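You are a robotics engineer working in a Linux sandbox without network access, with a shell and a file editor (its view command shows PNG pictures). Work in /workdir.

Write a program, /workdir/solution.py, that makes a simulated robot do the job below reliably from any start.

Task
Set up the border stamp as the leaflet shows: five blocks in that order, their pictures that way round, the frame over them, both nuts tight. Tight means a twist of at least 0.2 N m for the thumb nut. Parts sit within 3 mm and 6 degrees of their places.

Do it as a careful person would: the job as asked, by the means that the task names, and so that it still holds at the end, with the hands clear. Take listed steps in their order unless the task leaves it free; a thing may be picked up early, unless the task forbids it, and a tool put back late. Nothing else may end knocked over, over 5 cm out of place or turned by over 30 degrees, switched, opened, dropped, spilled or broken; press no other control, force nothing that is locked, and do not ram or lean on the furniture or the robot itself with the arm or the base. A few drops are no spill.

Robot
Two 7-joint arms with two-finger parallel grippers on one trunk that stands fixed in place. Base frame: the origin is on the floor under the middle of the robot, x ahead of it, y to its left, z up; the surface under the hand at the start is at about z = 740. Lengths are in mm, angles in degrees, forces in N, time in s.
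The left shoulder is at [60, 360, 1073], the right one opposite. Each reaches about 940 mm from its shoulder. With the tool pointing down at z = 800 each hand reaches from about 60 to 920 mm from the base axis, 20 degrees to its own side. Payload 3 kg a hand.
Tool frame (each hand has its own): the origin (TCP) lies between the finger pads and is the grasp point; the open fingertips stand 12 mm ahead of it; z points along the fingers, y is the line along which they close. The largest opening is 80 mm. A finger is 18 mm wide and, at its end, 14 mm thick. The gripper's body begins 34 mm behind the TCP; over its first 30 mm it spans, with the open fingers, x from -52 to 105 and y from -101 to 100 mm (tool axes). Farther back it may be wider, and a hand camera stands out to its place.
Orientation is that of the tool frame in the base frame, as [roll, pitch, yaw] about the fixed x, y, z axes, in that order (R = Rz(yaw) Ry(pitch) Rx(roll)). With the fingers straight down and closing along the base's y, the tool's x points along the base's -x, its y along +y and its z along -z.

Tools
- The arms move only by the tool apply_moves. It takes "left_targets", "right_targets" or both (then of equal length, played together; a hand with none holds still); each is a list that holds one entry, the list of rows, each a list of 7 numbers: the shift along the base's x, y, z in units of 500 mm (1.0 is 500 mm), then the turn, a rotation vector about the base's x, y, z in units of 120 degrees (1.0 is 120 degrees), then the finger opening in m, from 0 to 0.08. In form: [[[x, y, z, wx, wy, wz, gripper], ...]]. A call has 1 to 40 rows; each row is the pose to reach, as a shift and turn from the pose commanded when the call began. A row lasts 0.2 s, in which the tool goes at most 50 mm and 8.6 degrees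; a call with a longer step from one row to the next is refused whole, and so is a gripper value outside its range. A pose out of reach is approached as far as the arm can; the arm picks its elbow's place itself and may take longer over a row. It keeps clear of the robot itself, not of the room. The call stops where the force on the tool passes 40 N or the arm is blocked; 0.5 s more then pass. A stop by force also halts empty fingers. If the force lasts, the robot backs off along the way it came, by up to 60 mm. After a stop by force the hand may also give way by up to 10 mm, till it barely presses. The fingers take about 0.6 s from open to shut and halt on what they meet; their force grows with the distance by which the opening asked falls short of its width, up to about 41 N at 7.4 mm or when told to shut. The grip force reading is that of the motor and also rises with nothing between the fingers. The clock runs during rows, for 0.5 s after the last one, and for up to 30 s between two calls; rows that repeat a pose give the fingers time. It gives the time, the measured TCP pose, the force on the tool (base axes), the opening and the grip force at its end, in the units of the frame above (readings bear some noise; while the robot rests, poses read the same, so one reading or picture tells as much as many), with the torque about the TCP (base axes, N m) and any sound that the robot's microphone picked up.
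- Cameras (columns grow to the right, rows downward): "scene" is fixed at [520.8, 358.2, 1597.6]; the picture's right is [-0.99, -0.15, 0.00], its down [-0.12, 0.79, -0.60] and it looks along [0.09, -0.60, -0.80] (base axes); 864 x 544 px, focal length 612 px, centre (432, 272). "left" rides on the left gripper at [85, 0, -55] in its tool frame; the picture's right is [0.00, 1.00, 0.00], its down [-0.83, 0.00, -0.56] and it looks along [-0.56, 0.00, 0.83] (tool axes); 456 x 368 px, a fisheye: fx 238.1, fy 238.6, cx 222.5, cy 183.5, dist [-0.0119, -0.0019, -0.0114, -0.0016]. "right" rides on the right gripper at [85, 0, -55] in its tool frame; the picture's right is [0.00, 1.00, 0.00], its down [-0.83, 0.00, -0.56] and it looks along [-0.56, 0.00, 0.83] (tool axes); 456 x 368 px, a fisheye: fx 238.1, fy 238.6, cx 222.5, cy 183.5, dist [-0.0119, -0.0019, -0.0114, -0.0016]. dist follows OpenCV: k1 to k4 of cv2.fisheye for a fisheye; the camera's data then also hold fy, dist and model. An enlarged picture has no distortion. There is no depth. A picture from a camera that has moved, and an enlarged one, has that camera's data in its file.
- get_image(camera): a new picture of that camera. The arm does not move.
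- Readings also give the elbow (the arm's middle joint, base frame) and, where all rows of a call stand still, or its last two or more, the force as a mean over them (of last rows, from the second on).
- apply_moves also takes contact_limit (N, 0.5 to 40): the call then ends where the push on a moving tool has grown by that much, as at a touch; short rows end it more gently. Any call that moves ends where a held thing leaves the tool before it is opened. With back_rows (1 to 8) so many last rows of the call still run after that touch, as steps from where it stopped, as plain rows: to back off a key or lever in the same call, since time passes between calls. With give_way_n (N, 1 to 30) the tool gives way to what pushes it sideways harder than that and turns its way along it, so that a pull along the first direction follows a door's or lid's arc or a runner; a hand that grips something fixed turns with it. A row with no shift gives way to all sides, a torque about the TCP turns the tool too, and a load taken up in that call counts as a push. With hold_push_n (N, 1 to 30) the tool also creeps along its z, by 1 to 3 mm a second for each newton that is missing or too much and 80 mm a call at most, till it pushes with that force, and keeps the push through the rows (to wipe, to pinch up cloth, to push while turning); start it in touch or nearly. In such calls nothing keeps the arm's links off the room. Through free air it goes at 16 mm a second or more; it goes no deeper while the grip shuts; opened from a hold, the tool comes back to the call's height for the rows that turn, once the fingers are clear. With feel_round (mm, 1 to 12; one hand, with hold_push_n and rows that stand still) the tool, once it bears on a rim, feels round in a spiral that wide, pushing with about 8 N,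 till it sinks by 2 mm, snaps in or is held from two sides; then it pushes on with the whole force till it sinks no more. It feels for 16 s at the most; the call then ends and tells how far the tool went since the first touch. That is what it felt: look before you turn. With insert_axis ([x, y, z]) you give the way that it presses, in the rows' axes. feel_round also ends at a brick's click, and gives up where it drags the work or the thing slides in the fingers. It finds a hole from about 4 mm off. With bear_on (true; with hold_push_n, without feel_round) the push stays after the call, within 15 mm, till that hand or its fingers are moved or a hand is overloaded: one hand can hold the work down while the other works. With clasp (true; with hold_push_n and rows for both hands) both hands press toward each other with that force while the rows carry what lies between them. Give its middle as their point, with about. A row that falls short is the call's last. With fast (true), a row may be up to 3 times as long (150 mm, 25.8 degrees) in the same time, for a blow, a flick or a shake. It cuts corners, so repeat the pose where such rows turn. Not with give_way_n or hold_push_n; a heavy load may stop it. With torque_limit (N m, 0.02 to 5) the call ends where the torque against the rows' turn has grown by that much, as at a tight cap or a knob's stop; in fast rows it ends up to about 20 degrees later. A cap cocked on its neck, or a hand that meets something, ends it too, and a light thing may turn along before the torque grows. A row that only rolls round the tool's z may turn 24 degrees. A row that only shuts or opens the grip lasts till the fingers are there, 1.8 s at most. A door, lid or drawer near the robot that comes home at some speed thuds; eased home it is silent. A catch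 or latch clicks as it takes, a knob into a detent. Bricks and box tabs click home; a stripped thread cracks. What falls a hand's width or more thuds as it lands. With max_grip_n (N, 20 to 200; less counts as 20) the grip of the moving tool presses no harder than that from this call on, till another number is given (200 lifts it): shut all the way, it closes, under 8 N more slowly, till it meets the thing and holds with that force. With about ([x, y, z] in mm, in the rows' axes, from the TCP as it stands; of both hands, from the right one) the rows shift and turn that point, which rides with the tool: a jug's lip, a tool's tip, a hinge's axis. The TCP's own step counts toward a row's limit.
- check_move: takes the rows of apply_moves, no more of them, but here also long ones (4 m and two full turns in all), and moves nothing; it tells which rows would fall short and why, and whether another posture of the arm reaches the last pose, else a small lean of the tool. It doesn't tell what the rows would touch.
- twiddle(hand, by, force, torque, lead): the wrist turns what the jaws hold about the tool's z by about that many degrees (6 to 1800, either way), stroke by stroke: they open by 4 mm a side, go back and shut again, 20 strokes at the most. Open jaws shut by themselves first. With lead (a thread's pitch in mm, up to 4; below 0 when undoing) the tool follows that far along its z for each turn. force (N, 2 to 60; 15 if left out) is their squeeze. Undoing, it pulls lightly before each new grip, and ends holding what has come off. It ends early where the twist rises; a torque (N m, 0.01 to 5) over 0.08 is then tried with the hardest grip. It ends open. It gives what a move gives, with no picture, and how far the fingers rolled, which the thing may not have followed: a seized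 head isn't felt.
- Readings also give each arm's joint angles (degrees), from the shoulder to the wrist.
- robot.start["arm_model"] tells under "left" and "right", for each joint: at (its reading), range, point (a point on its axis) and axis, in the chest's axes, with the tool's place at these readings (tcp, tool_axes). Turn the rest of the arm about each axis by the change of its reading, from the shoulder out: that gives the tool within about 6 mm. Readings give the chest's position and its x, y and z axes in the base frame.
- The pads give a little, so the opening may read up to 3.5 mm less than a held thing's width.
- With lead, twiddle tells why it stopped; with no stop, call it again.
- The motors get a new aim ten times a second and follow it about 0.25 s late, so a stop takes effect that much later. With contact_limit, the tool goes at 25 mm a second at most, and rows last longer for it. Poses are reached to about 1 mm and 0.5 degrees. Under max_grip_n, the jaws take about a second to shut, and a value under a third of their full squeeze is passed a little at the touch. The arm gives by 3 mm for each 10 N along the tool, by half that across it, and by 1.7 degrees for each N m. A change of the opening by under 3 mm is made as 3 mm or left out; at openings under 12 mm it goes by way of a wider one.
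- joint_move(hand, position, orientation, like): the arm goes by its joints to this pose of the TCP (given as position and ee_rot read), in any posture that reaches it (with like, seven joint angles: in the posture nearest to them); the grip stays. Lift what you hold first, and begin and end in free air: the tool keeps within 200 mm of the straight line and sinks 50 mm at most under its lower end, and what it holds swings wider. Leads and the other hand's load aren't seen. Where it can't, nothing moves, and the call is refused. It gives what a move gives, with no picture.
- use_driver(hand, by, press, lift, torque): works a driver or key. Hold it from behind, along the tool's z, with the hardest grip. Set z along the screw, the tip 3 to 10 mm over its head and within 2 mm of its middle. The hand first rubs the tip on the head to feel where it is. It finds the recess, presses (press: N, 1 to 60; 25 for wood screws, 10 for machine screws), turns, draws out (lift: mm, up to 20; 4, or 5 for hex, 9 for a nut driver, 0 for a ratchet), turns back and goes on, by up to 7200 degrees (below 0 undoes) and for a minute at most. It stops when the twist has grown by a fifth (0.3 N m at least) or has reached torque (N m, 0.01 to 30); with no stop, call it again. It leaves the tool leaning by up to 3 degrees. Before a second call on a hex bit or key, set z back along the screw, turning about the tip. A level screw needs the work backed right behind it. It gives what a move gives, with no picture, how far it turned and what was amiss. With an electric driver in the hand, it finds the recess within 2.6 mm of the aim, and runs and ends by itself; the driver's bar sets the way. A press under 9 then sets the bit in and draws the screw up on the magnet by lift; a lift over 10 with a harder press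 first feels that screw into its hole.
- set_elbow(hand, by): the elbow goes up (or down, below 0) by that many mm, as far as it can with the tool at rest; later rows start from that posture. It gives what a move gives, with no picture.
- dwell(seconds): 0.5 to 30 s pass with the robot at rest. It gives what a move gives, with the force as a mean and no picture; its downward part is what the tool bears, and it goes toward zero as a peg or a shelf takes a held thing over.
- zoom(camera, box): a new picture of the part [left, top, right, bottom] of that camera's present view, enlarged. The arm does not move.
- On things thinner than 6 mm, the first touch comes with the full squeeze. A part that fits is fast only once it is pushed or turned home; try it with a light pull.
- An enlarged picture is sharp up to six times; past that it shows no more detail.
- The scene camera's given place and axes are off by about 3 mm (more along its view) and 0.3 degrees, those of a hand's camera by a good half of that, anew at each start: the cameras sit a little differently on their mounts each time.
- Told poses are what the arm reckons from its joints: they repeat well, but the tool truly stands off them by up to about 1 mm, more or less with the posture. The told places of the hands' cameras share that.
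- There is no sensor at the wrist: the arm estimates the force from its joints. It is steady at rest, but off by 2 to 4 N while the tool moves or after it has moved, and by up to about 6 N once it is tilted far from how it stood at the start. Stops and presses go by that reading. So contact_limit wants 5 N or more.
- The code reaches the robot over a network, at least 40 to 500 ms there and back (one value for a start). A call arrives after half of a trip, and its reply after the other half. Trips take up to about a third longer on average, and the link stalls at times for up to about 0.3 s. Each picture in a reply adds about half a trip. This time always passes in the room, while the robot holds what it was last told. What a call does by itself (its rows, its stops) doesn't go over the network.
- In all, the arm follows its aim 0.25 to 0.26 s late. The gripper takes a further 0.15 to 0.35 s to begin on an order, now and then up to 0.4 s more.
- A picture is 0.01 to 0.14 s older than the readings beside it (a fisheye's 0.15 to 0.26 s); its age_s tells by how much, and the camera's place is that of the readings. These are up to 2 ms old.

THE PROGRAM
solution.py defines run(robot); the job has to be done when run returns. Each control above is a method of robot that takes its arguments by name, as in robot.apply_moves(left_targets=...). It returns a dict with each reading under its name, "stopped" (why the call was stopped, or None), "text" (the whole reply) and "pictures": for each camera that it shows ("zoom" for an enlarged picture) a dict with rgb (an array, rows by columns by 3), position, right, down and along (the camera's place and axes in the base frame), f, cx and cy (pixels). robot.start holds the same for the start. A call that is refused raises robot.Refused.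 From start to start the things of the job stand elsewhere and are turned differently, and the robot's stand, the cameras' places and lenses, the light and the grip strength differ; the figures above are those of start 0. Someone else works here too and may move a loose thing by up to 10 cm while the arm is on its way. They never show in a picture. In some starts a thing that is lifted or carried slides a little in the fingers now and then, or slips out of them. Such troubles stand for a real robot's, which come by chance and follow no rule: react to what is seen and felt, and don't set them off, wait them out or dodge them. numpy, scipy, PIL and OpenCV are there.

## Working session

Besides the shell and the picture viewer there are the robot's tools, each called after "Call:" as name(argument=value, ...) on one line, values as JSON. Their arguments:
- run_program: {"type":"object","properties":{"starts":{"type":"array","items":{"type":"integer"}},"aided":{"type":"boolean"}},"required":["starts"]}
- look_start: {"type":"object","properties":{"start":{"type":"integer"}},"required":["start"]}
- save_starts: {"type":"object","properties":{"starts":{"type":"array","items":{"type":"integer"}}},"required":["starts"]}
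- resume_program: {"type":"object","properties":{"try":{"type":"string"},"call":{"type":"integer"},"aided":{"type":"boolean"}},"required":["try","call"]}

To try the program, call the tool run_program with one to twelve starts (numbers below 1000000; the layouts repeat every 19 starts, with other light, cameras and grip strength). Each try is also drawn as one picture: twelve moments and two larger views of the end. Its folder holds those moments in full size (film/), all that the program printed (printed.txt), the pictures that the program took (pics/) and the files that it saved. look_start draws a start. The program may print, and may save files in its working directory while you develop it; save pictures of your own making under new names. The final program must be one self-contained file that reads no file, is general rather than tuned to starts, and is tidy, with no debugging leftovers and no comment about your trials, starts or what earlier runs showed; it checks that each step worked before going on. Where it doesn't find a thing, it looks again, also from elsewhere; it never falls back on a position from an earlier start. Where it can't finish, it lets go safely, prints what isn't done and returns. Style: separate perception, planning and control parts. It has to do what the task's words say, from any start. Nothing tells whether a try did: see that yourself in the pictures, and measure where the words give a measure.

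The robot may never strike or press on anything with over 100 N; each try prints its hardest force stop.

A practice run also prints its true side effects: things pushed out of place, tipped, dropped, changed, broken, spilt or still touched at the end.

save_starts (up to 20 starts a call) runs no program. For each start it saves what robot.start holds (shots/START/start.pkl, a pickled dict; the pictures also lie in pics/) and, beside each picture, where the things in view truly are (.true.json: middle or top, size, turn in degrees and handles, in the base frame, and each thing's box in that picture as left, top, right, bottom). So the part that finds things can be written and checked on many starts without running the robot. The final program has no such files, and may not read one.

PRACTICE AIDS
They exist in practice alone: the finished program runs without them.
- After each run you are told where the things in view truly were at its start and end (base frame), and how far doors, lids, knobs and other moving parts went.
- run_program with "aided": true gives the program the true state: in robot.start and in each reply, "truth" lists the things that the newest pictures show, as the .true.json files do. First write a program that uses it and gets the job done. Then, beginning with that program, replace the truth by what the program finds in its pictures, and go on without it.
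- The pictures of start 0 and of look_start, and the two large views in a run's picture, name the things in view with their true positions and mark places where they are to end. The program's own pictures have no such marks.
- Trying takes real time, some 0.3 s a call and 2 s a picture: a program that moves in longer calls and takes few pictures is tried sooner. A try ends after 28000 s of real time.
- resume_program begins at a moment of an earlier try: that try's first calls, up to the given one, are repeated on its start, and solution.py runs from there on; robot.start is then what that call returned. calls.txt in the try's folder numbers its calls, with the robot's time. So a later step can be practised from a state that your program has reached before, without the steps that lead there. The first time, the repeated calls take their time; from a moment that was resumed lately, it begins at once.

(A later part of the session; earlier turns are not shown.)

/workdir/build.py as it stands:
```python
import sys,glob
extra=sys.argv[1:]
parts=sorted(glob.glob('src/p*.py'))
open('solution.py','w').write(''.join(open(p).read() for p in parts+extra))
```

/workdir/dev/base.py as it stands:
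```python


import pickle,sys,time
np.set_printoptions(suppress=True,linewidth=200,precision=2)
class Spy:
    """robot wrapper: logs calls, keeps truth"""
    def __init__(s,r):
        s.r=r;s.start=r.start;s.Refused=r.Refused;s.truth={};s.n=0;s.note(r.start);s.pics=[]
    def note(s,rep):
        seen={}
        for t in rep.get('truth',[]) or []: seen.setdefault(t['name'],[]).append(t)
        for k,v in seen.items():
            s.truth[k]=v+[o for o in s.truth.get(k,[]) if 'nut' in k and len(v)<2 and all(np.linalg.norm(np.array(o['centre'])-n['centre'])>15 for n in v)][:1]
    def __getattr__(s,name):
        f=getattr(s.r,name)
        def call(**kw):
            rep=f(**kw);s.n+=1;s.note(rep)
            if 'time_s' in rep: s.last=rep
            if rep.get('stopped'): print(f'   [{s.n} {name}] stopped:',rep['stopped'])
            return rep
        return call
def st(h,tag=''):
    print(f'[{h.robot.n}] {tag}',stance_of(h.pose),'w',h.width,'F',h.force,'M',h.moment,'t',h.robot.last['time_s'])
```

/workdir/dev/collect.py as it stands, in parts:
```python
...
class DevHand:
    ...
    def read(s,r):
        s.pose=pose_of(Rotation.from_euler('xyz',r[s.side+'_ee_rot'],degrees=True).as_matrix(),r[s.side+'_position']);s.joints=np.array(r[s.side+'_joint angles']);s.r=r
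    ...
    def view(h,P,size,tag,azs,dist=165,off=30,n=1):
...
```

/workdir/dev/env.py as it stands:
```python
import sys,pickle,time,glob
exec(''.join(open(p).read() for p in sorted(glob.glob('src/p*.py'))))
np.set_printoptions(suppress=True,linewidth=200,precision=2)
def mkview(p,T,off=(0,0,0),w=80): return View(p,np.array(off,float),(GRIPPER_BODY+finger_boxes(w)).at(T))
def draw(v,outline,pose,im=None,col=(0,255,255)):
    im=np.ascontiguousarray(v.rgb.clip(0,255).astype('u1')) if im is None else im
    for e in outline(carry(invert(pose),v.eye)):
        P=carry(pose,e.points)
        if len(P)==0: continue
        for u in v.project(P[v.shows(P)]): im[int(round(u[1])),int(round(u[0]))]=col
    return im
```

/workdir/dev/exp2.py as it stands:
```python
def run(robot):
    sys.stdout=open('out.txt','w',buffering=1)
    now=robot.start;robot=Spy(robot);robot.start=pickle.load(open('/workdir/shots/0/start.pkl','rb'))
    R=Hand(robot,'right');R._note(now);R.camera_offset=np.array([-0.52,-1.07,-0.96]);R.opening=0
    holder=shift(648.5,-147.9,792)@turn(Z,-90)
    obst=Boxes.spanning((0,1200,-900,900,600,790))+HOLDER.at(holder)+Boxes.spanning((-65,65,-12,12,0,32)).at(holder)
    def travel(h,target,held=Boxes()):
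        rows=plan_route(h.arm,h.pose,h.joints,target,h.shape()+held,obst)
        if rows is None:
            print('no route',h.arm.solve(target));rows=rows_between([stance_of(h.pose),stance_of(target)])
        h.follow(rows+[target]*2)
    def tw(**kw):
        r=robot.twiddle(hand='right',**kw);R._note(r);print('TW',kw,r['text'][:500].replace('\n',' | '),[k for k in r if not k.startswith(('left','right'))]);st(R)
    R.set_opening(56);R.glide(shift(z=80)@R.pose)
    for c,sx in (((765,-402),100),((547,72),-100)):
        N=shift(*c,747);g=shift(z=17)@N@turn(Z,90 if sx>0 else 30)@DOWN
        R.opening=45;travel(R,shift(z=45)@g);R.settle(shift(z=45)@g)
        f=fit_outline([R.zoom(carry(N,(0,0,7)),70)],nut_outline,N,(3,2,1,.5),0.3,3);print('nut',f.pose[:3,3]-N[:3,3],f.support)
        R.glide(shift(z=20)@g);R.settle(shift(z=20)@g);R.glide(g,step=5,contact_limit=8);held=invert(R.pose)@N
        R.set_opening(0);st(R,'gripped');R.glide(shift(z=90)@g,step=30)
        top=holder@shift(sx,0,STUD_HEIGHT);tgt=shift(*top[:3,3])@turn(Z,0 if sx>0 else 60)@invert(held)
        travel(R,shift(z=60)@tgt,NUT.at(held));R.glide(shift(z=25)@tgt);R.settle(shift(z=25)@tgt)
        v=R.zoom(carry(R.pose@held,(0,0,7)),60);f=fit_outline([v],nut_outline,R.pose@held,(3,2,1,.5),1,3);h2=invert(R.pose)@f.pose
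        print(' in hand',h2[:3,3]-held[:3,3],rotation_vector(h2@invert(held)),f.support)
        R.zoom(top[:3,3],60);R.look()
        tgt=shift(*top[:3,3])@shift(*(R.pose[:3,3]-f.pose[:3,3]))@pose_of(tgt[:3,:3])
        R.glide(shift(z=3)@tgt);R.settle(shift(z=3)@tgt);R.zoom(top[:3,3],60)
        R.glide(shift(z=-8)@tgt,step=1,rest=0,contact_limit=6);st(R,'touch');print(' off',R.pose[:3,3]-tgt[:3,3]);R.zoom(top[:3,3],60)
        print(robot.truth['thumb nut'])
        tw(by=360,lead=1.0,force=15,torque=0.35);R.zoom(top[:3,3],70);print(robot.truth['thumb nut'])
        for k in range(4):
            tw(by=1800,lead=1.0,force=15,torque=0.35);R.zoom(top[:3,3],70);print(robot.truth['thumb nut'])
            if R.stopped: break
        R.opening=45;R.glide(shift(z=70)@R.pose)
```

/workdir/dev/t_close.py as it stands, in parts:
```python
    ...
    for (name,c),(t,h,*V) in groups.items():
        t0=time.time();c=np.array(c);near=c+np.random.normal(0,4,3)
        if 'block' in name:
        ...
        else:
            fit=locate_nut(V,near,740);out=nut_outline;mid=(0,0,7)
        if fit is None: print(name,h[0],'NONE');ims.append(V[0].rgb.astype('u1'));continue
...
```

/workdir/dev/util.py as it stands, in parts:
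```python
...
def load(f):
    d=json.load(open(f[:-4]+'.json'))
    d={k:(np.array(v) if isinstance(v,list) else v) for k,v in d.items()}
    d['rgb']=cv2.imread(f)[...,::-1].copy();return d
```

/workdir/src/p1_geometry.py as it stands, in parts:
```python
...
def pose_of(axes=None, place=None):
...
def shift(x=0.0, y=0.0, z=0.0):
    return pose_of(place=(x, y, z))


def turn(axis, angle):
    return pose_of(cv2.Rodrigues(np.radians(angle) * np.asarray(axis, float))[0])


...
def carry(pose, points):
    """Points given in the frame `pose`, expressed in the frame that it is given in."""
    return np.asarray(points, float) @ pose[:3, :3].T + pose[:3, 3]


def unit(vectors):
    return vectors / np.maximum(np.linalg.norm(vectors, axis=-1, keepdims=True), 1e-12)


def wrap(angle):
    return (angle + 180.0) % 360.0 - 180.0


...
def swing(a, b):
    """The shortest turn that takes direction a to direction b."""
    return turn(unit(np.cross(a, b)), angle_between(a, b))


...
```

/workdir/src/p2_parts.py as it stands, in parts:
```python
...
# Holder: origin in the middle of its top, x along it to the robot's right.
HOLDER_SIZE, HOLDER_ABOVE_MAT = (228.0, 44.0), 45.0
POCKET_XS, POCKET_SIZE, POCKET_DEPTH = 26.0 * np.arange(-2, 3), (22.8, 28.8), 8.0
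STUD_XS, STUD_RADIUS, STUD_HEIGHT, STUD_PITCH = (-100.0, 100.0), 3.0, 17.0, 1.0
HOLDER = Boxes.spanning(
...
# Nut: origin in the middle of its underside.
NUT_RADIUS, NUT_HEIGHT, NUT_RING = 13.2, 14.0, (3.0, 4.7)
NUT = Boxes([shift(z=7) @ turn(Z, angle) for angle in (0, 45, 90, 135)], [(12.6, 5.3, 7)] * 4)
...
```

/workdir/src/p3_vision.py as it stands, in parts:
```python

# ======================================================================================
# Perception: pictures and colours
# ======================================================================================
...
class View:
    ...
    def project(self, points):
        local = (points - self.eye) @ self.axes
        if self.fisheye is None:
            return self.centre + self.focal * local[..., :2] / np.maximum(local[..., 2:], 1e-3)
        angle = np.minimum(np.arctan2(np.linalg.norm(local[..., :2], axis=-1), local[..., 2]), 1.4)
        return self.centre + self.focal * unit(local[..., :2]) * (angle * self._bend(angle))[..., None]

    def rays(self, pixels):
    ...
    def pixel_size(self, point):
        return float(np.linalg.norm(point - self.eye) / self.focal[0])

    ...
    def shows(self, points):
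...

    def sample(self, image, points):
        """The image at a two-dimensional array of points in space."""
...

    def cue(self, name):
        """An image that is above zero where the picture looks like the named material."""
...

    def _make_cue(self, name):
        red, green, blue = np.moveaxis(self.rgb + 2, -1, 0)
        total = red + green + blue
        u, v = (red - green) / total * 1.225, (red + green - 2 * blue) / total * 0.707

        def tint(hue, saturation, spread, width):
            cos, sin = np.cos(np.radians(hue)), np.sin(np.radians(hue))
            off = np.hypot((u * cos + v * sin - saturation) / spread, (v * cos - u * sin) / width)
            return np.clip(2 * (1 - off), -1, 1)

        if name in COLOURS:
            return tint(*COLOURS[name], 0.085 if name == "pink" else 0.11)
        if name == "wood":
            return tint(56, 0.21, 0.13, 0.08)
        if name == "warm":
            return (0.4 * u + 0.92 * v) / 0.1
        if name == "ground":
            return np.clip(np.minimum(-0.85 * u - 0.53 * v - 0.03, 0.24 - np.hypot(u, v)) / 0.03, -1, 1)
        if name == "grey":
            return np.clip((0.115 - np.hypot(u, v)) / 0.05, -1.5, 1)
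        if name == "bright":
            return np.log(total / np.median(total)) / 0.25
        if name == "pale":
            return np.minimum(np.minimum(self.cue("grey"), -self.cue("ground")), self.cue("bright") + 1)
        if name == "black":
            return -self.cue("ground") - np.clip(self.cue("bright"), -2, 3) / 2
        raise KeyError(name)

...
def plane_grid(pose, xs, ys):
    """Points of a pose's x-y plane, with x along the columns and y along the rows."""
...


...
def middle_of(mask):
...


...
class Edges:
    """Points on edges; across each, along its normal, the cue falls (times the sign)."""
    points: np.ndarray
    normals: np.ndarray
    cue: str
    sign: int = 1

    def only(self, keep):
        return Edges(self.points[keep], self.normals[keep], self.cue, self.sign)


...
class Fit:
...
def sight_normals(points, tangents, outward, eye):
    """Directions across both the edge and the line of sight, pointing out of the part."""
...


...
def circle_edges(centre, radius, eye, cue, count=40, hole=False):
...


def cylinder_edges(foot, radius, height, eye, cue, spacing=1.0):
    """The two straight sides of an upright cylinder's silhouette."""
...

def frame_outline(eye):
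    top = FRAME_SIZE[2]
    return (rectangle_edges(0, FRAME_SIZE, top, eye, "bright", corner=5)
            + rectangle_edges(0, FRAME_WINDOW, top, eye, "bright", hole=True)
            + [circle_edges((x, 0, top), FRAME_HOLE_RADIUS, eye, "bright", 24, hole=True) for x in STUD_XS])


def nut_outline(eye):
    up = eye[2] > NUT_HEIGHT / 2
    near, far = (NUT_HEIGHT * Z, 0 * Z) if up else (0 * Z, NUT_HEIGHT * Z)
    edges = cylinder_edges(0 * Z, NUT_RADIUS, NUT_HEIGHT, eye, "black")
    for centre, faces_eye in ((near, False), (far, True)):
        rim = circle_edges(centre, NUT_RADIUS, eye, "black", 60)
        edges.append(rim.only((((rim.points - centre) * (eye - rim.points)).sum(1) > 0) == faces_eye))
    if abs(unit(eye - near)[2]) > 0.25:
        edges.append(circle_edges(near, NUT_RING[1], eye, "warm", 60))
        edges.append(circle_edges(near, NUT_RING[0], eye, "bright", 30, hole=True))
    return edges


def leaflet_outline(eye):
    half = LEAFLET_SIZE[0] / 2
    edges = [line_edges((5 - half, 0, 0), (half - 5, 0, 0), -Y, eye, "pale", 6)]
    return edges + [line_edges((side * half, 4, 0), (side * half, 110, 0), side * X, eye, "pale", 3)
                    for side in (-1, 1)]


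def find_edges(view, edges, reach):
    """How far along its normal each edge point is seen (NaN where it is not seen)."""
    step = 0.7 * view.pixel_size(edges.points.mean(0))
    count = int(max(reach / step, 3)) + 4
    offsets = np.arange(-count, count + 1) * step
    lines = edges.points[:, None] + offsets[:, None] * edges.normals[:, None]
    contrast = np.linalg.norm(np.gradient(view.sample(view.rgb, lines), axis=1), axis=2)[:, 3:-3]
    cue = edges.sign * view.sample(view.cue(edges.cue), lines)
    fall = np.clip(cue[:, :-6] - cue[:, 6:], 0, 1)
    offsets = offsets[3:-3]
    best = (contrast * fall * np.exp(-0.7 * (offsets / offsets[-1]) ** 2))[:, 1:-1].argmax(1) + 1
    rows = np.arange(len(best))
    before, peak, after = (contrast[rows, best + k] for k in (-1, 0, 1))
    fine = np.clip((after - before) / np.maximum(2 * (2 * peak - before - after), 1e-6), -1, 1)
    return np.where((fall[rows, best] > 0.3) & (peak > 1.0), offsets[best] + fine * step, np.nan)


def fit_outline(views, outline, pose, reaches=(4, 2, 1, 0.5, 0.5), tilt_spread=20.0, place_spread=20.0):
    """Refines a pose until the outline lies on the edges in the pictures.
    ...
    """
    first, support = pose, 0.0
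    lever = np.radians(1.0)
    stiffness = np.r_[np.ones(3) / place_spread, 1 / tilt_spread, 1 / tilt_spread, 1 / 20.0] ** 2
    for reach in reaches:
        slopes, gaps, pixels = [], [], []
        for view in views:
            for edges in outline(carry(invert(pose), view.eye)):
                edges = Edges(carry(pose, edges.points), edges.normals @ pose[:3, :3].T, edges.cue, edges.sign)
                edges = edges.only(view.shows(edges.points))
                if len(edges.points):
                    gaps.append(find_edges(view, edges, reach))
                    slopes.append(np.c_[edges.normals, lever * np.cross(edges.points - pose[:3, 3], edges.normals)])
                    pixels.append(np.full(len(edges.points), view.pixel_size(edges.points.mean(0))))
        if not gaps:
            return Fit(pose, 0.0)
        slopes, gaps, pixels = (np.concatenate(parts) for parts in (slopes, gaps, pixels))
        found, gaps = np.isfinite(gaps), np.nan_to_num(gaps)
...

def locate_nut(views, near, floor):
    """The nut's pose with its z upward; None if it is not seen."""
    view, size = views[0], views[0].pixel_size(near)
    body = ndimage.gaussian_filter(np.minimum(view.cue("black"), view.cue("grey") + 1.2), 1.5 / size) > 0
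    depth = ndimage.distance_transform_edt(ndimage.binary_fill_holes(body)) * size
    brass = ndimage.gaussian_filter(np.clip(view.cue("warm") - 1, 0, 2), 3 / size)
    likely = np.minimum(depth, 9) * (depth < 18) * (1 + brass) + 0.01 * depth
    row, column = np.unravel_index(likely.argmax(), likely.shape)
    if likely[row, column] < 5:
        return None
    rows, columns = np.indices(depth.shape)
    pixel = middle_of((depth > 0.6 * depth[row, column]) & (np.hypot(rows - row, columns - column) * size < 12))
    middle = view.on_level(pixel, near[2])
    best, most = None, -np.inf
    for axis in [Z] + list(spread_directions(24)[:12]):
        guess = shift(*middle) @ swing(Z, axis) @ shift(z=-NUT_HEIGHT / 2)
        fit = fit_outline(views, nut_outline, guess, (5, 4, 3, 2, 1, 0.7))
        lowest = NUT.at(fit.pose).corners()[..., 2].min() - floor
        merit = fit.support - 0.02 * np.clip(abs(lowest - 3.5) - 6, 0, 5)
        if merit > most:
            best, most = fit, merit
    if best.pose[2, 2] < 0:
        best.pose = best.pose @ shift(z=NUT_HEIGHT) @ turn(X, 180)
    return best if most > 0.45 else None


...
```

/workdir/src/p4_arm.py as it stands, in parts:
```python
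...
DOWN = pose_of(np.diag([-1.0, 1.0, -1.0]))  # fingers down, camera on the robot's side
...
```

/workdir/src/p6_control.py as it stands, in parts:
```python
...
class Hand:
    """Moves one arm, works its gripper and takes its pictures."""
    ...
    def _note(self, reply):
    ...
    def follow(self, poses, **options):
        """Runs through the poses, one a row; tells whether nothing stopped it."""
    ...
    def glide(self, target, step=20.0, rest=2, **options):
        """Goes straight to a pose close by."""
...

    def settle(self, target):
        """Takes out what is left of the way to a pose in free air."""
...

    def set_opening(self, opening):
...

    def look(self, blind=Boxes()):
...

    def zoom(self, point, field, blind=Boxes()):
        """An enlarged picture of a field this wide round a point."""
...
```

View /workdir/tmp.png

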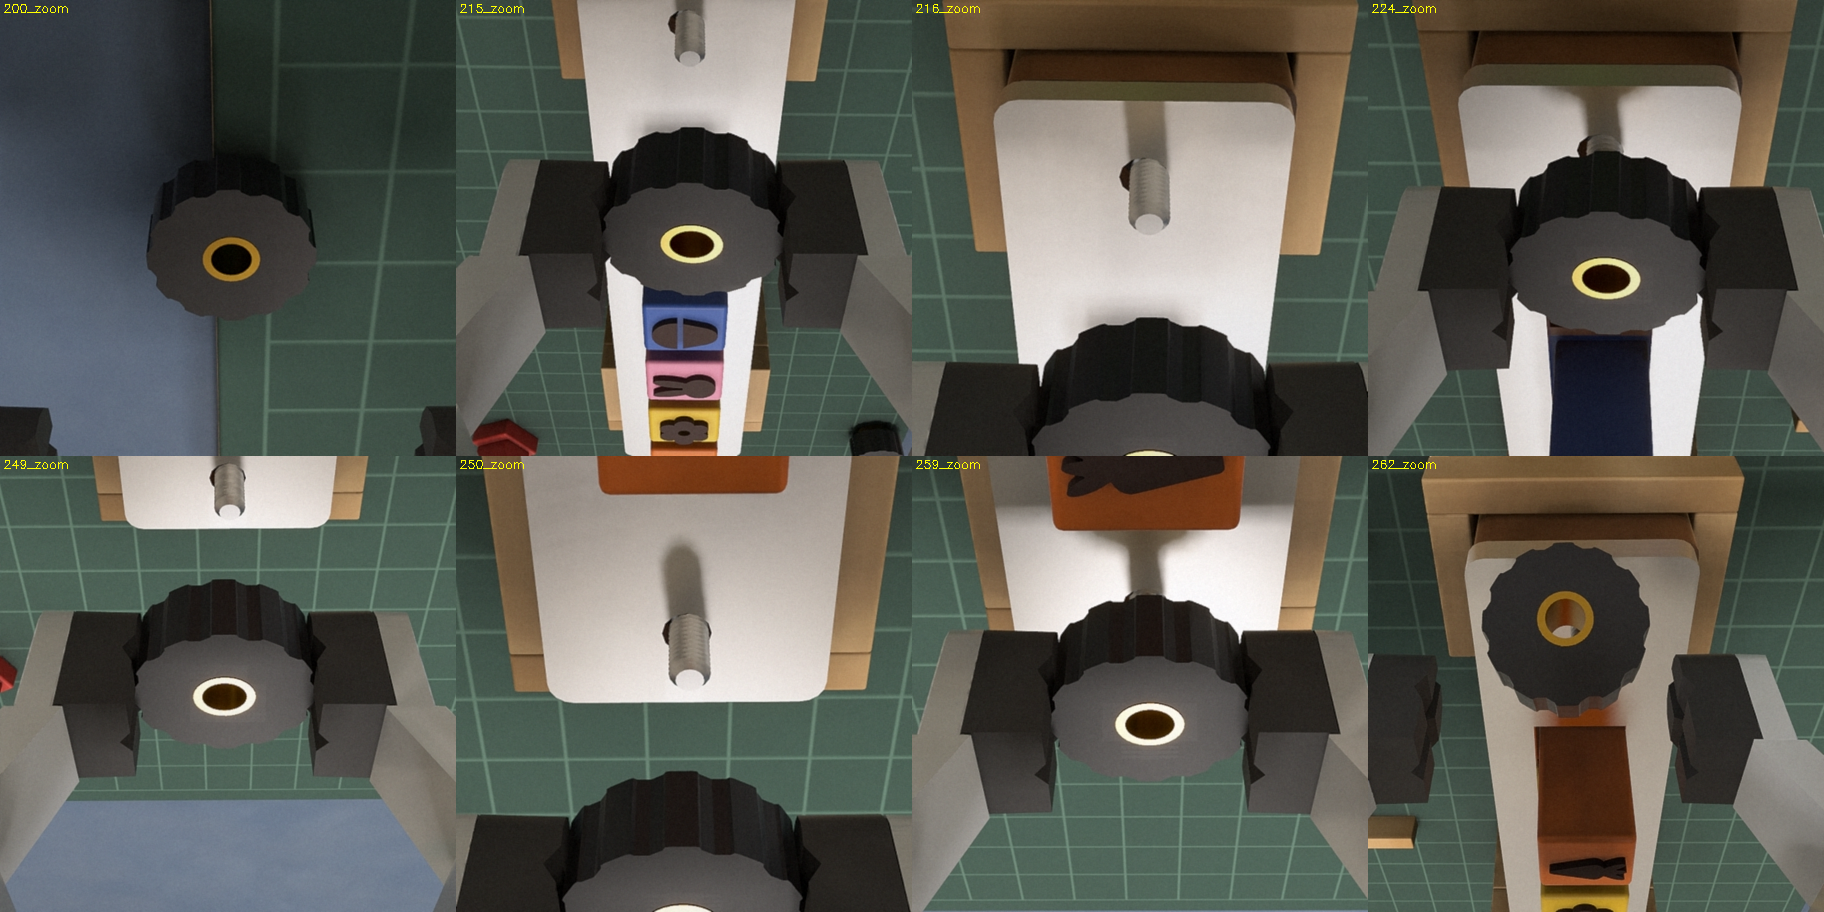

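```bash
cd /workdir && cat > dev/t_nutshape.py <<'E'
exec(open('dev/env.py').read())
offs=pickle.load(open('dev/offs.pkl','rb'))
ims=[];prof=[];res=[]
for f in sorted(glob.glob('runs/01[01]_*/log.pkl')):
    log,th=pickle.load(open(f,'rb'))
    for t,h,p,T in log:
        if isinstance(t,dict) and 'nut' in t['name'] and not t['tilt'] and h=='right':
            v=mkview(p,T,offs[f]);c=np.array(t['centre'],float);c[2]=t['foot_top_z'][1]
            for it in range(3):
                s=np.arange(-16,16.01,.1);g=plane_grid(shift(*c),s,s);w=v.sample(v.cue('warm'),g);b=v.sample(v.rgb.sum(2),g)
                ring=(w>1.5)&(np.hypot(*np.meshgrid(s,s))<8)
                if ring.sum()<100: break
                m=ndimage.binary_fill_holes(ndimage.binary_closing(ring,iterations=3));u=middle_of(m);c[:2]+=s[0]+u*.1
            ang=np.radians(np.arange(0,360,1.));r=np.arange(0,16,.05)
            P=c+np.stack([np.outer(np.cos(ang+np.radians(t['yaw'])),r),np.outer(np.sin(ang+np.radians(t['yaw'])),r),np.zeros((360,len(r)))],-1)
            I=v.sample(v.rgb,P);m=I.mean(0).sum(1);d=np.gradient(m)
            res.append((r[40+d[40:76].argmax()],r[78+d[78:110].argmin()],*(c-t['centre'])[:2]))
            G=np.linalg.norm(np.gradient(cv2.GaussianBlur(I,(0,0),1.5),axis=1),axis=2);e=r[230+G[:,230:290].argmax(1)]
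            far=(P[:,250]-c)@unit((v.eye-c)*(1,1,0))<-3
            prof.append(np.where(far,e,np.nan))
            ims.append(np.clip(v.sample(v.rgb,g)*2,0,255).astype('u1'))
res=np.array(res);print(np.median(res,0),res.std(0))
p=np.nanmedian(np.array(prof).reshape(-1,30),0);print(p)
cv2.imwrite('tmp.png',np.vstack([np.hstack(ims[k:k+5]) for k in (0,5)])[...,::-1])
E
python3 dev/t_nutshape.py
```

```text
[ 3.15  4.5  -0.88 -0.1 ] [0.04 0.02 0.64 0.81]
[12.5  12.5  12.5  12.55 12.65 12.7  12.8  13.   13.15 13.2  13.25 13.25 13.25 13.2  13.2  13.2  13.2  13.2  13.2  13.2  13.2  13.2  13.15 13.   12.8  12.7  12.6  12.55 12.5  12.5 ]
```

View /workdir/tmp.png

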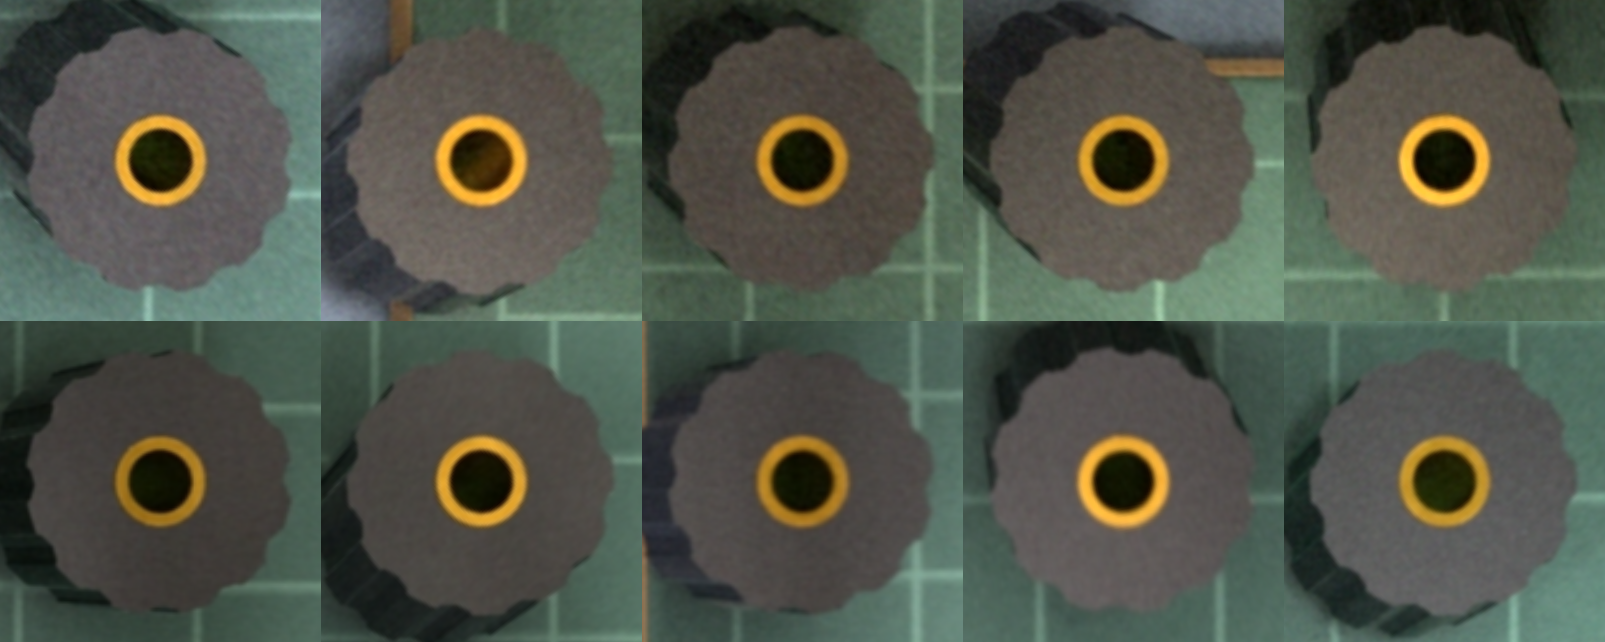

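```bash
cd /workdir && python3 - <<'E'
import re
s=open('src/p2_parts.py').read()
s=s.replace("NUT_RADIUS, NUT_HEIGHT, NUT_RING = 13.2, 14.0, (3.0, 4.7)","NUT_RADIUS, NUT_HEIGHT, NUT_RING, NUT_FLUTES, NUT_FLUTE_DEPTH = 13.2, 14.0, (3.15, 4.5), 12, 0.7")
s=s.replace("(22.8, 28.8), 8.0","(22.8, 28.8), 7.0")
open('src/p2_parts.py','w').write(s)
s=open('src/p3_vision.py').read()
a=s.index("def nut_outline(eye):");b=s.index("def leaflet_outline")
s=s[:a]+'''def nut_ring_outline(eye):
    face = (NUT_HEIGHT if eye[2] > NUT_HEIGHT / 2 else 0.0) * Z
    return [circle_edges(face, NUT_RING[1], eye, "bright", 60),
            circle_edges(face, NUT_RING[0], eye, "bright", 40, hole=True)]


def nut_outline(eye):
    """The brass ring, the fluted rim round it and what shows of the other rim."""
    angles, pitch = np.linspace(0, 360, 120, endpoint=False), 360 / NUT_FLUTES
    off_flute = wrap(angles * NUT_FLUTES) / NUT_FLUTES / (0.277 * pitch)
    radii = NUT_RADIUS - NUT_FLUTE_DEPTH * np.maximum(1 - off_flute ** 2, 0)
    rim = radii[:, None] * np.c_[np.cos(np.radians(angles)), np.sin(np.radians(angles)), 0 * angles]
    tangents = np.roll(rim, -1, axis=0) - np.roll(rim, 1, axis=0)
    edges = nut_ring_outline(eye)
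    for height, outward in ((0.0, -1), (NUT_HEIGHT, 1)):
        points = rim + height * Z
        seen = ((eye[2] - height) * outward > 0) | ((unit(rim) * unit(eye - points)).sum(1) > 0.25)
        normals = sight_normals(points, tangents, unit(rim) + 0.01 * outward * Z, eye)
        edges.append(Edges(points, normals, None).only(seen))
    return edges


'''+s[b:]
a=s.index("def locate_nut(");b=s.index("# ======================================================================================\n# Perception: the leaflet and")
s=s[:a]+'''def brass_rings(view, near):
    """Ellipses of bright rings round dark holes that have the size of a nut's, nearest first."""
    width = 2 * NUT_RING[1] / view.pixel_size(near)
    rings = []
    for level in np.geomspace(30, 235, 14):
        mask = (view.rgb[..., 0] > level).astype(np.uint8)
        contours, links = cv2.findContours(mask, cv2.RETR_CCOMP, cv2.CHAIN_APPROX_NONE)
        for hole, (*_, parent) in zip(contours, links[0] if contours else ()):
            if parent < 0 or len(hole) < 12:
                continue
            outer, inner = cv2.fitEllipse(contours[parent]), cv2.fitEllipse(hole)
            filled = cv2.contourArea(contours[parent]) / max(np.pi / 4 * np.prod(outer[1]), 1e-6)
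            if (0.7 < outer[1][1] / width < 1.5 and 0.55 < inner[1][1] / outer[1][1] < 0.85
                    and np.hypot(*np.subtract(outer[0], inner[0])) < 0.08 * width and abs(filled - 1) < 0.04):
                rings.append((np.array(outer[0]), (np.array(outer[1]) + inner[1]) / 2, outer[2]))
    return sorted(rings, key=lambda ring: np.linalg.norm(ring[0] - view.project(near)))


def nut_guesses(view, ring):
    """The two poses of a nut whose ring would look like this ellipse."""
    centre, (narrow, wide), angle = ring
    along = wide / 2 * np.array([-np.sin(np.radians(angle)), np.cos(np.radians(angle))])
    ray, ends = view.rays(centre), view.rays([centre - along, centre + along])
    face = view.eye + ray * sum(NUT_RING) / np.linalg.norm(ends[1] - ends[0])
    lean = np.degrees(np.arccos(narrow / wide))
    return [shift(*face) @ turn(unit(ends[1] - ends[0]), side * lean) @ swing(Z, -ray) @ shift(z=-NUT_HEIGHT)
            for side in (-1, 1)]


def refine_nut(views, pose, **spreads):
    """Fits the ring first, and then the whole outline at each turn of the flutes."""
    pose = fit_outline(views, nut_ring_outline, pose, (3, 2, 1, 0.5), **spreads).pose
    return max((fit_outline(views, nut_outline, pose @ turn(Z, spin), (1.5, 1, 0.7, 0.5, 0.4), **spreads)
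                for spin in np.arange(4) * 90 / NUT_FLUTES), key=lambda fit: fit.support)


def locate_nut(views, near):
    """The nut's pose, with its z upward; None if it is not seen."""
    fits = [refine_nut(views, guess) for view in views
            for ring in brass_rings(view, near)[:1] for guess in nut_guesses(view, ring)]
    best = max(fits, key=lambda fit: fit.support, default=None)
    if best is None or best.support < 0.55:
        return None
    return best if best.pose[2, 2] > 0 else Fit(best.pose @ shift(z=NUT_HEIGHT) @ turn(X, 180), best.support)


'''+s[b:]
s=s.replace('''    """Points on edges; across each, along its normal, the cue falls (times the sign)."""
    points: np.ndarray
    normals: np.ndarray
    cue: str
    sign: int = 1

    def only(self, keep):
        return Edges(self.points[keep], self.normals[keep], self.cue, self.sign)''','''    """Points on edges; across each, along its normal, the cue falls (None: any contrast will do)."""
    points: np.ndarray
    normals: np.ndarray
    cue: str | None

    def only(self, keep):
        return Edges(self.points[keep], self.normals[keep], self.cue)

    def at(self, pose):
        return Edges(carry(pose, self.points), self.normals @ pose[:3, :3].T, self.cue)''')
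s=s.replace('''    cue = edges.sign * view.sample(view.cue(edges.cue), lines)
    fall = np.clip(cue[:, :-6] - cue[:, 6:], 0, 1)
''','''    fall = np.ones_like(contrast)
    if edges.cue:
        cue = view.sample(view.cue(edges.cue), lines)
        fall = np.clip(cue[:, :-6] - cue[:, 6:], 0, 1)
''')
s=s.replace('''                edges = Edges(carry(pose, edges.points), edges.normals @ pose[:3, :3].T, edges.cue, edges.sign)
                edges = edges.only(view.shows(edges.points))''','''                edges = edges.at(pose)
                edges = edges.only(view.shows(edges.points))''')
s=s.replace('''        if name == "black":
            return -self.cue("ground") - np.clip(self.cue("bright"), -2, 3) / 2
''','')
open('src/p3_vision.py','w').write(s)
s=open('dev/t_close.py').read()
s=s.replace("locate_nut(V,near,740)","locate_nut(V,near)").replace("        t0=time.time();c=","        if sys.argv[3] not in name: continue\n        t0=time.time();c=")
open('dev/t_close.py','w').write(s)
E
python3 --version; python3 dev/t_close.py 0 10 nut | grep -v ==
```

```text
Python 3.13.15
thumb  r2 d [-0.9 -0.5 -2.1] yaw 38.0 tilt 39.2/42 sup 0.87 0.6s
thumb  r1 d [-2.2 -2.5  1.6] yaw 0.3 tilt 0.7/0 sup 0.97 0.2s
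thumb  r1 d [-1.1  1.8  2.3] yaw 31.0 tilt 1.8/0 sup 0.98 0.2s
thumb  r1 d [-0.7 -1.1  1.4] yaw -30.8 tilt 0.4/0 sup 0.97 0.2s
thumb  r1 d [-0.1 -1.  -0. ] yaw 0.0 tilt 0.2/0 sup 0.96 0.2s
thumb  r1 d [ 0.5 -1.2  0.2] yaw 89.9 tilt 0.9/0 sup 1.00 0.2s
thumb  r1 d [-1.3 -0.1  0.1] yaw 89.9 tilt 0.6/0 sup 0.98 0.2s
thumb  r1 d [-1.7  1.   0.9] yaw -59.5 tilt 0.7/0 sup 0.96 0.2s
thumb  r1 d [ 1.3  0.9 -1.7] yaw 59.8 tilt 3.5/0 sup 0.96 0.1s
thumb  r1 d [-0.1  1.4  0.2] yaw -30.3 tilt 1.2/0 sup 0.96 0.2s
thumb  r1 d [-1.2  1.2  0.2] yaw 60.3 tilt 1.2/0 sup 0.98 0.2s
thumb  r1 d [-2.3 -0.6  1.5] yaw 29.2 tilt 0.4/0 sup 0.98 0.2s
thumb  r2 d [ 0.4  0.8 -1.2] yaw -0.6 tilt 14.3/11 sup 0.99 0.5s
thumb  r1 d [-1.3  0.3  0.5] yaw -29.7 tilt 0.6/0 sup 0.95 0.2s
thumb  r1 d [-0.4 -0.3  0.3] yaw 0.1 tilt 0.8/0 sup 0.97 0.1s
thumb  r1 d [-0.7 -0.1  0.5] yaw -29.7 tilt 0.7/0 sup 0.97 0.2s
thumb  r1 d [-2.1 -0.6  1.3] yaw -0.0 tilt 1.4/0 sup 0.89 0.2s
thumb  r1 d [-1.1 -1.2  0.7] yaw -0.3 tilt 0.2/0 sup 0.97 0.2s
thumb  r1 d [-1.1 -0.6  0.5] yaw -60.5 tilt 0.2/0 sup 0.99 0.2s
thumb  r1 d [-1.9 -0.   0.6] yaw -29.5 tilt 0.3/0 sup 0.98 0.2s
```

```bash
cd /workdir && python3 - <<'E'
s=open('src/p2_parts.py').read()
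s=s.replace("13.2, 14.0, (3.15, 4.5), 12, 0.7","13.27, 14.0, (3.17, 4.53), 12, 0.7").replace("(22.8, 28.8), 7.0","(22.8, 28.8), 7.8").replace("(228.0, 44.0), 45.0","(228.0, 44.0), 45.8").replace("3.0, 17.0, 1.0","3.0, 16.2, 1.0")
open('src/p2_parts.py','w').write(s)
s=open('src/p3_vision.py').read()
s=s.replace('''def frame_outline(eye):''','''def stud_outline(eye):
    """A stud, with the origin in the middle of its tip."""
    return (cylinder_edges(-11 * Z, STUD_RADIUS, 11, eye, None, 0.4)
            + [circle_edges(0 * Z, STUD_TIP_RADIUS, eye, "bright", 40)])


def frame_outline(eye):''')
open('src/p3_vision.py','w').write(s)
s=open('src/p2_parts.py').read()
s=s.replace("STUD_XS, STUD_RADIUS, STUD_HEIGHT, STUD_PITCH = (-100.0, 100.0), 3.0, 16.2, 1.0","STUD_XS, STUD_RADIUS, STUD_TIP_RADIUS, STUD_HEIGHT, STUD_PITCH = (-100.0, 100.0), 3.0, 2.1, 16.2, 1.0")
open('src/p2_parts.py','w').write(s)
s=open('dev/exp2.py').read()
s=s.replace("-0.96])","-0.96-0.8*0.83]+np.array([0,0.8*0.56,0]))").replace("-147.9,792)","-147.9,792.8)")
s=s.replace("f=fit_outline([R.zoom(carry(N,(0,0,7)),70)],nut_outline,N,(3,2,1,.5),0.3,3);print('nut',f.pose[:3,3]-N[:3,3],f.support)","f=refine_nut([R.zoom(carry(N,(0,0,7)),70)],N,tilt_spread=0.3);print('nut',f.pose[:3,3]-N[:3,3],f.support);N=shift(*f.pose[:3,3]);g=shift(*N[:2,3],764)@pose_of(g[:3,:3])")
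s=s.replace("f=fit_outline([v],nut_outline,R.pose@held,(3,2,1,.5),1,3)","f=refine_nut([v],R.pose@held,tilt_spread=2)")
s=s.replace("R.zoom(top[:3,3],60);R.look()","v=R.zoom(top[:3,3],50,NUT.at(f.pose));fs=fit_outline([v],stud_outline,top,(2,1,.5,.4),.1,1);print(' stud',fs.pose[:3,3]-top[:3,3],fs.support);top=fs.pose")
s=s.replace("r['text'][:500].replace('\\n',' | '),[k for k in r if not k.startswith(('left','right'))]","[l for l in r['text'].split('\\n') if not l.startswith(('left','right_','chest','truth'))][:6]")
s=s.replace("print(robot.truth['thumb nut'])","print([(t['centre'],t['yaw'],t['tilt']) for t in robot.truth['thumb nut']+robot.truth['stamp holder']+robot.truth['stamp kit board']])")
open('dev/exp2.py','w').write(s)
E
python3 build.py dev/base.py dev/exp2.py && python3 -c "import solution"
```

```text
(no output)
```

Call:
resume_program(try="014_start0", call=163, aided=true)

```text
start 0: the program ran to its end; ended at 612 s after 70 calls; force stops 0; side effects: none; picture: runs/016_start0/film.png
truly, at the start (base frame, mm): orange carrot block middle [732.0, -254.0, 767.0], turned -67.0 degrees; yellow flower block middle [755.0, -51.0, 767.0], turned 174.0 degrees; pink rabbit block middle [669.0, -468.0, 767.0], turned -167.0 degrees; blue egg block middle [666.0, 19.0, 767.0], turned 66.0 degrees; red heart block middle [744.0, 77.0, 767.0], turned -151.0 degrees; clamp frame middle [566.0, -149.0, 759.0], turned -90.0 degrees; thumb nut middle [547.0, 72.0, 754.0], turned -133.0 degrees; thumb nut middle [765.0, -402.0, 754.0], turned 77.0 degrees; green star block middle [653.0, -329.0, 767.0], turned -90.0 degrees; stamp holder middle [648.0, -149.0, 779.0], turned -90.0 degrees; stamp kit board middle [648.0, -149.0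, 763.0], turned -90.0 degrees
truly, at the end (base frame, mm): orange carrot block middle [648.0, -98.0, 805.0], turned -90.0 degrees; yellow flower block middle [648.0, -124.0, 805.0], turned -90.0 degrees; pink rabbit block middle [648.0, -150.0, 805.0], turned -90.0 degrees; blue egg block middle [648.0, -176.0, 805.0], turned 90.0 degrees; red heart block middle [744.0, 77.0, 767.0], turned -151.0 degrees; clamp frame middle [649.0, -150.0, 795.0], turned -90.0 degrees; thumb nut middle [648.0, -50.0, 805.0], turned -105.0 degrees; thumb nut middle [648.0, -250.0, 805.0], turned 44.0 degrees; stamp holder middle [648.0, -150.0, 779.0], turned -90.0 degrees; stamp kit board middle [648.0, -149.0, 763.0], turned -90.0 degrees; green star block middle [653.0, -329.0, 767.0], turned -90.0 degrees; stamp leaflet middle [961.0, -107.0, 873.0], turned -95.0 degrees
```

```bash
cd /workdir && d=$(ls -d runs/*/ | tail -1); cat $d/out.txt | cut -c1-400; ls $d/pics | grep png | tr '\n' ' '
```

```text
nut [ 1.35 -0.07  0.86] 0.9263565891472868
[13] gripped [ 766.3 -402.   764.2   -0.     0.1   90.3] w 25.3 F [-0.5  0.4  1.8] M [ 0.09 -0.16 -0.13] t 228.7
 in hand [-0.38 -1.03  0.83] [  0.09  -0.11 -16.23] 0.9669421487603306
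 stud [ 0.41 -0.19 -0.27] 0.8095238095238095
   [27 apply_moves] stopped: stopped in row 12 (right hand): the force on the tool changed by as much as was asked; the commanded pose now lies on the row's line, as far along as the tool got
[27] touch [ 648.  -248.8  821.1   -0.     0.2   90.1] w 25.3 F [0.2 1.  2.4] M [-0.08  0.03 -0.03] t 245.3
 off [ 0.27 -0.37 -4.8 ]
[([547.0, 72.0, 754.0], -133.0, 0), ([648.0, -248.0, 811.0], 76.0, 0), ([648.0, -148.0, 779.0], -90.0, 0), ([648.0, -149.0, 763.0], -90.0, 0)]
TW {'by': 360, 'lead': 1.0, 'force': 15, 'torque': 0.35} ['time_s: 264.8', 'fingers rolled: 360.0', 'strokes: 3']
[29]  [ 647.7 -249.1  820.    -0.1   -0.2  -89.9] w 40.7 F [0.1 1.5 0.6] M [-0.08  0.03 -0.12] t 264.8
[([547.0, 72.0, 754.0], -133.0, 0), ([648.0, -249.0, 810.0], 76.0, 0), ([648.0, -149.0, 779.0], -90.0, 0), ([648.0, -149.0, 763.0], -90.0, 0)]
TW {'by': 1800, 'lead': 1.0, 'force': 15, 'torque': 0.35} ['time_s: 327.3', 'fingers rolled: 930.0', 'strokes: 6']
[31]  [ 648.3  -248.5   816.7    -0.16    0.32 -120.  ] w 40.7 F [-0.2  1.3  1.4] M [-0.07 -0.09 -0.1 ] t 327.3
[([547.0, 72.0, 754.0], -133.0, 0), ([649.0, -249.0, 807.0], -134.0, 0), ([649.0, -149.0, 779.0], -90.0, 0), ([648.0, -149.0, 763.0], -90.0, 0)]
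   [33 twiddle] stopped: the twist at the wrist rose to the torque asked for
TW {'by': 1800, 'lead': 1.0, 'force': 15, 'torque': 0.35} ['time_s: 407.8', 'fingers rolled: 852.0', 'strokes: 8', 'stopped: the twist at the wrist rose to the torque asked for']
[33]  [ 649.   -249.1   813.      0.04    0.9    -2.4 ] w 40.7 F [ 0.7  0.8 -0.2] M [-0.12 -0.02 -0.08] t 407.8
[([547.0, 72.0, 754.0], -133.0, 0), ([648.0, -250.0, 805.0], 43.0, 0), ([648.0, -150.0, 779.0], -90.0, 0), ([648.0, -149.0, 763.0], -90.0, 0)]
nut [-0.58 -0.39  0.59] 0.9765625
[46] gripped [546.5   71.2  763.9    0.27  -0.08  29.6 ] w 25.3 F [-1.   1.4  1.9] M [-0.12 -0.07  0.09] t 425.0
 in hand [-0.67 -1.3   1.08] [  0.13  -0.37 -17.09] 0.9139344262295082
 stud [-0.33  0.1   0.33] 0.5952380952380952
   [60 apply_moves] stopped: stopped in row 11 (right hand): the force on the tool changed by as much as was asked; the commanded pose now lies on the row's line, as far along as the tool got
[60] touch [647.2 -49.  821.1   0.1   0.4  90.2] w 25.3 F [0.6 0.4 1.1] M [-0.01 -0.02  0.02] t 442.5
 off [ 0.02 -0.3  -5.63]
[([647.0, -49.0, 811.0], -73.0, 0), ([649.0, -48.0, 840.0], -74.0, 0), ([647.0, -149.0, 779.0], -90.0, 0), ([648.0, -149.0, 763.0], -90.0, 0)]
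TW {'by': 360, 'lead': 1.0, 'force': 15, 'torque': 0.35} ['time_s: 461.9', 'fingers rolled: 360.0', 'strokes: 3']
[62]  [647.5 -49.2 819.8   0.3   0.2 -90.1] w 40.7 F [-0.1  1.9 -0.1] M [-0.24  0.   -0.13] t 461.9
[([647.0, -50.0, 810.0], -74.0, 0), ([649.0, -48.0, 840.0], -74.0, 0), ([647.0, -150.0, 779.0], -90.0, 0), ([648.0, -149.0, 763.0], -90.0, 0)]
TW {'by': 1800, 'lead': 1.0, 'force': 15, 'torque': 0.35} ['time_s: 524.9', 'fingers rolled: 910.0', 'strokes: 6']
[64]  [ 647.9   -48.7   815.9    -0.27   -0.36 -100.1 ] w 40.7 F [0.2 0.6 1.6] M [ 0.11 -0.09 -0.11] t 524.9
[([648.0, -50.0, 807.0], 96.0, 0), ([649.0, -48.0, 840.0], -74.0, 0), ([648.0, -150.0, 779.0], -90.0, 0), ([648.0, -149.0, 763.0], -90.0, 0)]
TW {'by': 1800, 'lead': 1.0, 'force': 15, 'torque': 0.35} ['time_s: 588.0', 'fingers rolled: 900.0', 'strokes: 6']
[66]  [ 648.1   -49.    812.8     0.24    0.77 -100.3 ] w 40.7 F [-0.3  0.8 -0.7] M [-0.14  0.   -0.07] t 588.0
[([648.0, -50.0, 805.0], -85.0, 0), ([649.0, -48.0, 840.0], -74.0, 0), ([648.0, -150.0, 779.0], -90.0, 0), ([648.0, -149.0, 763.0], -90.0, 0)]
   [68 twiddle] stopped: the twist at the wrist rose to the torque asked for
TW {'by': 1800, 'lead': 1.0, 'force': 15, 'torque': 0.35} ['time_s: 610.4', 'fingers rolled: 2.0', 'strokes: 2', 'stopped: the twist at the wrist rose to the torque asked for']
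[68]  [648.1  -48.1  812.8    0.27   0.08  61.4 ] w 40.7 F [0.  1.2 0.5] M [-0.09  0.05 -0.12] t 610.4
[([648.0, -50.0, 805.0], -105.0, 0), ([649.0, -48.0, 840.0], -74.0, 0), ([648.0, -150.0, 779.0], -90.0, 0), ([648.0, -149.0, 763.0], -90.0, 0)]
201_zoom.png 215_zoom.png 216_zoom.png 221_zoom.png 224_zoom.png 227_zoom.png 230_zoom.png 233_zoom.png 239_zoom.png 253_zoom.png 254_zoom.png 259_zoom.png 261_zoom.png 264_zoom.png 267_zoom.png 270_zoom.png 272_zoom.png 
```

```bash
cd /workdir
tail -5 runs/016_start0/calls.txt
cat > dev/exp3.py <<'E'
def run(robot):
    sys.stdout=open('out.txt','w',buffering=1)
    now=robot.start;robot=Spy(robot);robot.start=pickle.load(open('/workdir/shots/0/start.pkl','rb'))
    R=Hand(robot,'right');R._note(now);R.camera_offset=np.array([-0.52,-0.62,-1.6]);R.opening=40
    def tr(): R.zoom(R.pose[:3,3]+[0,0,-8],90);print([(t['centre'],t['yaw'],t['tilt']) for t in robot.truth['thumb nut'][:1]+robot.truth['stamp holder']+robot.truth['stamp kit board']])
    for lim in (0.25,0.35,0.5,0.7):
        g=shift(647.5,-49.3,815)@turn(Z,90)@DOWN;R.opening=36;R.glide(g);R.settle(g);st(R,'open')
        R.set_opening(0);R.follow([R.pose]*3);st(R,'shut');p=R.pose
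        R.follow([p@turn(Z,a) for a in np.arange(1,21)*1.5],torque_limit=lim);st(R,f'lim {lim}')
        r=robot.dwell(seconds=1);R._note(r);st(R,'dwell');print([l for l in r['text'].split('\n') if 'right_m' in l or 'sound' in l]);tr()
        R.set_opening(36);st(R,'open');tr()
E
python3 build.py dev/base.py dev/exp3.py && python3 -c "import solution"
```

```text
229 588.0 s twiddle
230 588.1 s zoom
231 610.4 s twiddle
232 610.5 s zoom
233 612.3 s apply_moves
```

Call:
resume_program(try="016_start0", call=231, aided=true)

```text
start 0: the program ran to its end; ended at 669 s after 44 calls; force stops 0; side effects: none; picture: runs/017_start0/film.png
truly, at the start (base frame, mm): orange carrot block middle [732.0, -254.0, 767.0], turned -67.0 degrees; yellow flower block middle [755.0, -51.0, 767.0], turned 174.0 degrees; pink rabbit block middle [669.0, -468.0, 767.0], turned -167.0 degrees; blue egg block middle [666.0, 19.0, 767.0], turned 66.0 degrees; red heart block middle [744.0, 77.0, 767.0], turned -151.0 degrees; clamp frame middle [566.0, -149.0, 759.0], turned -90.0 degrees; thumb nut middle [547.0, 72.0, 754.0], turned -133.0 degrees; thumb nut middle [765.0, -402.0, 754.0], turned 77.0 degrees; green star block middle [653.0, -329.0, 767.0], turned -90.0 degrees; stamp holder middle [648.0, -149.0, 779.0], turned -90.0 degrees; stamp kit board middle [648.0, -149.0, 763.0], turned -90.0 degrees
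truly, at the end (base frame, mm): orange carrot block middle [648.0, -98.0, 805.0], turned -90.0 degrees; yellow flower block middle [648.0, -124.0, 805.0], turned -90.0 degrees; pink rabbit block middle [648.0, -150.0, 805.0], turned -90.0 degrees; blue egg block middle [648.0, -176.0, 805.0], turned 90.0 degrees; red heart block middle [744.0, 77.0, 767.0], turned -151.0 degrees; clamp frame middle [649.0, -150.0, 795.0], turned -90.0 degrees; thumb nut middle [648.0, -50.0, 805.0], turned -125.0 degrees; stamp holder middle [648.0, -150.0, 779.0], turned -90.0 degrees; stamp kit board middle [648.0, -149.0, 763.0], turned -90.0 degrees; green star block middle [653.0, -329.0, 767.0], turned -90.0 degrees; stamp leaflet middle [961.0, -107.0, 873.0], turned -95.0 degrees
```

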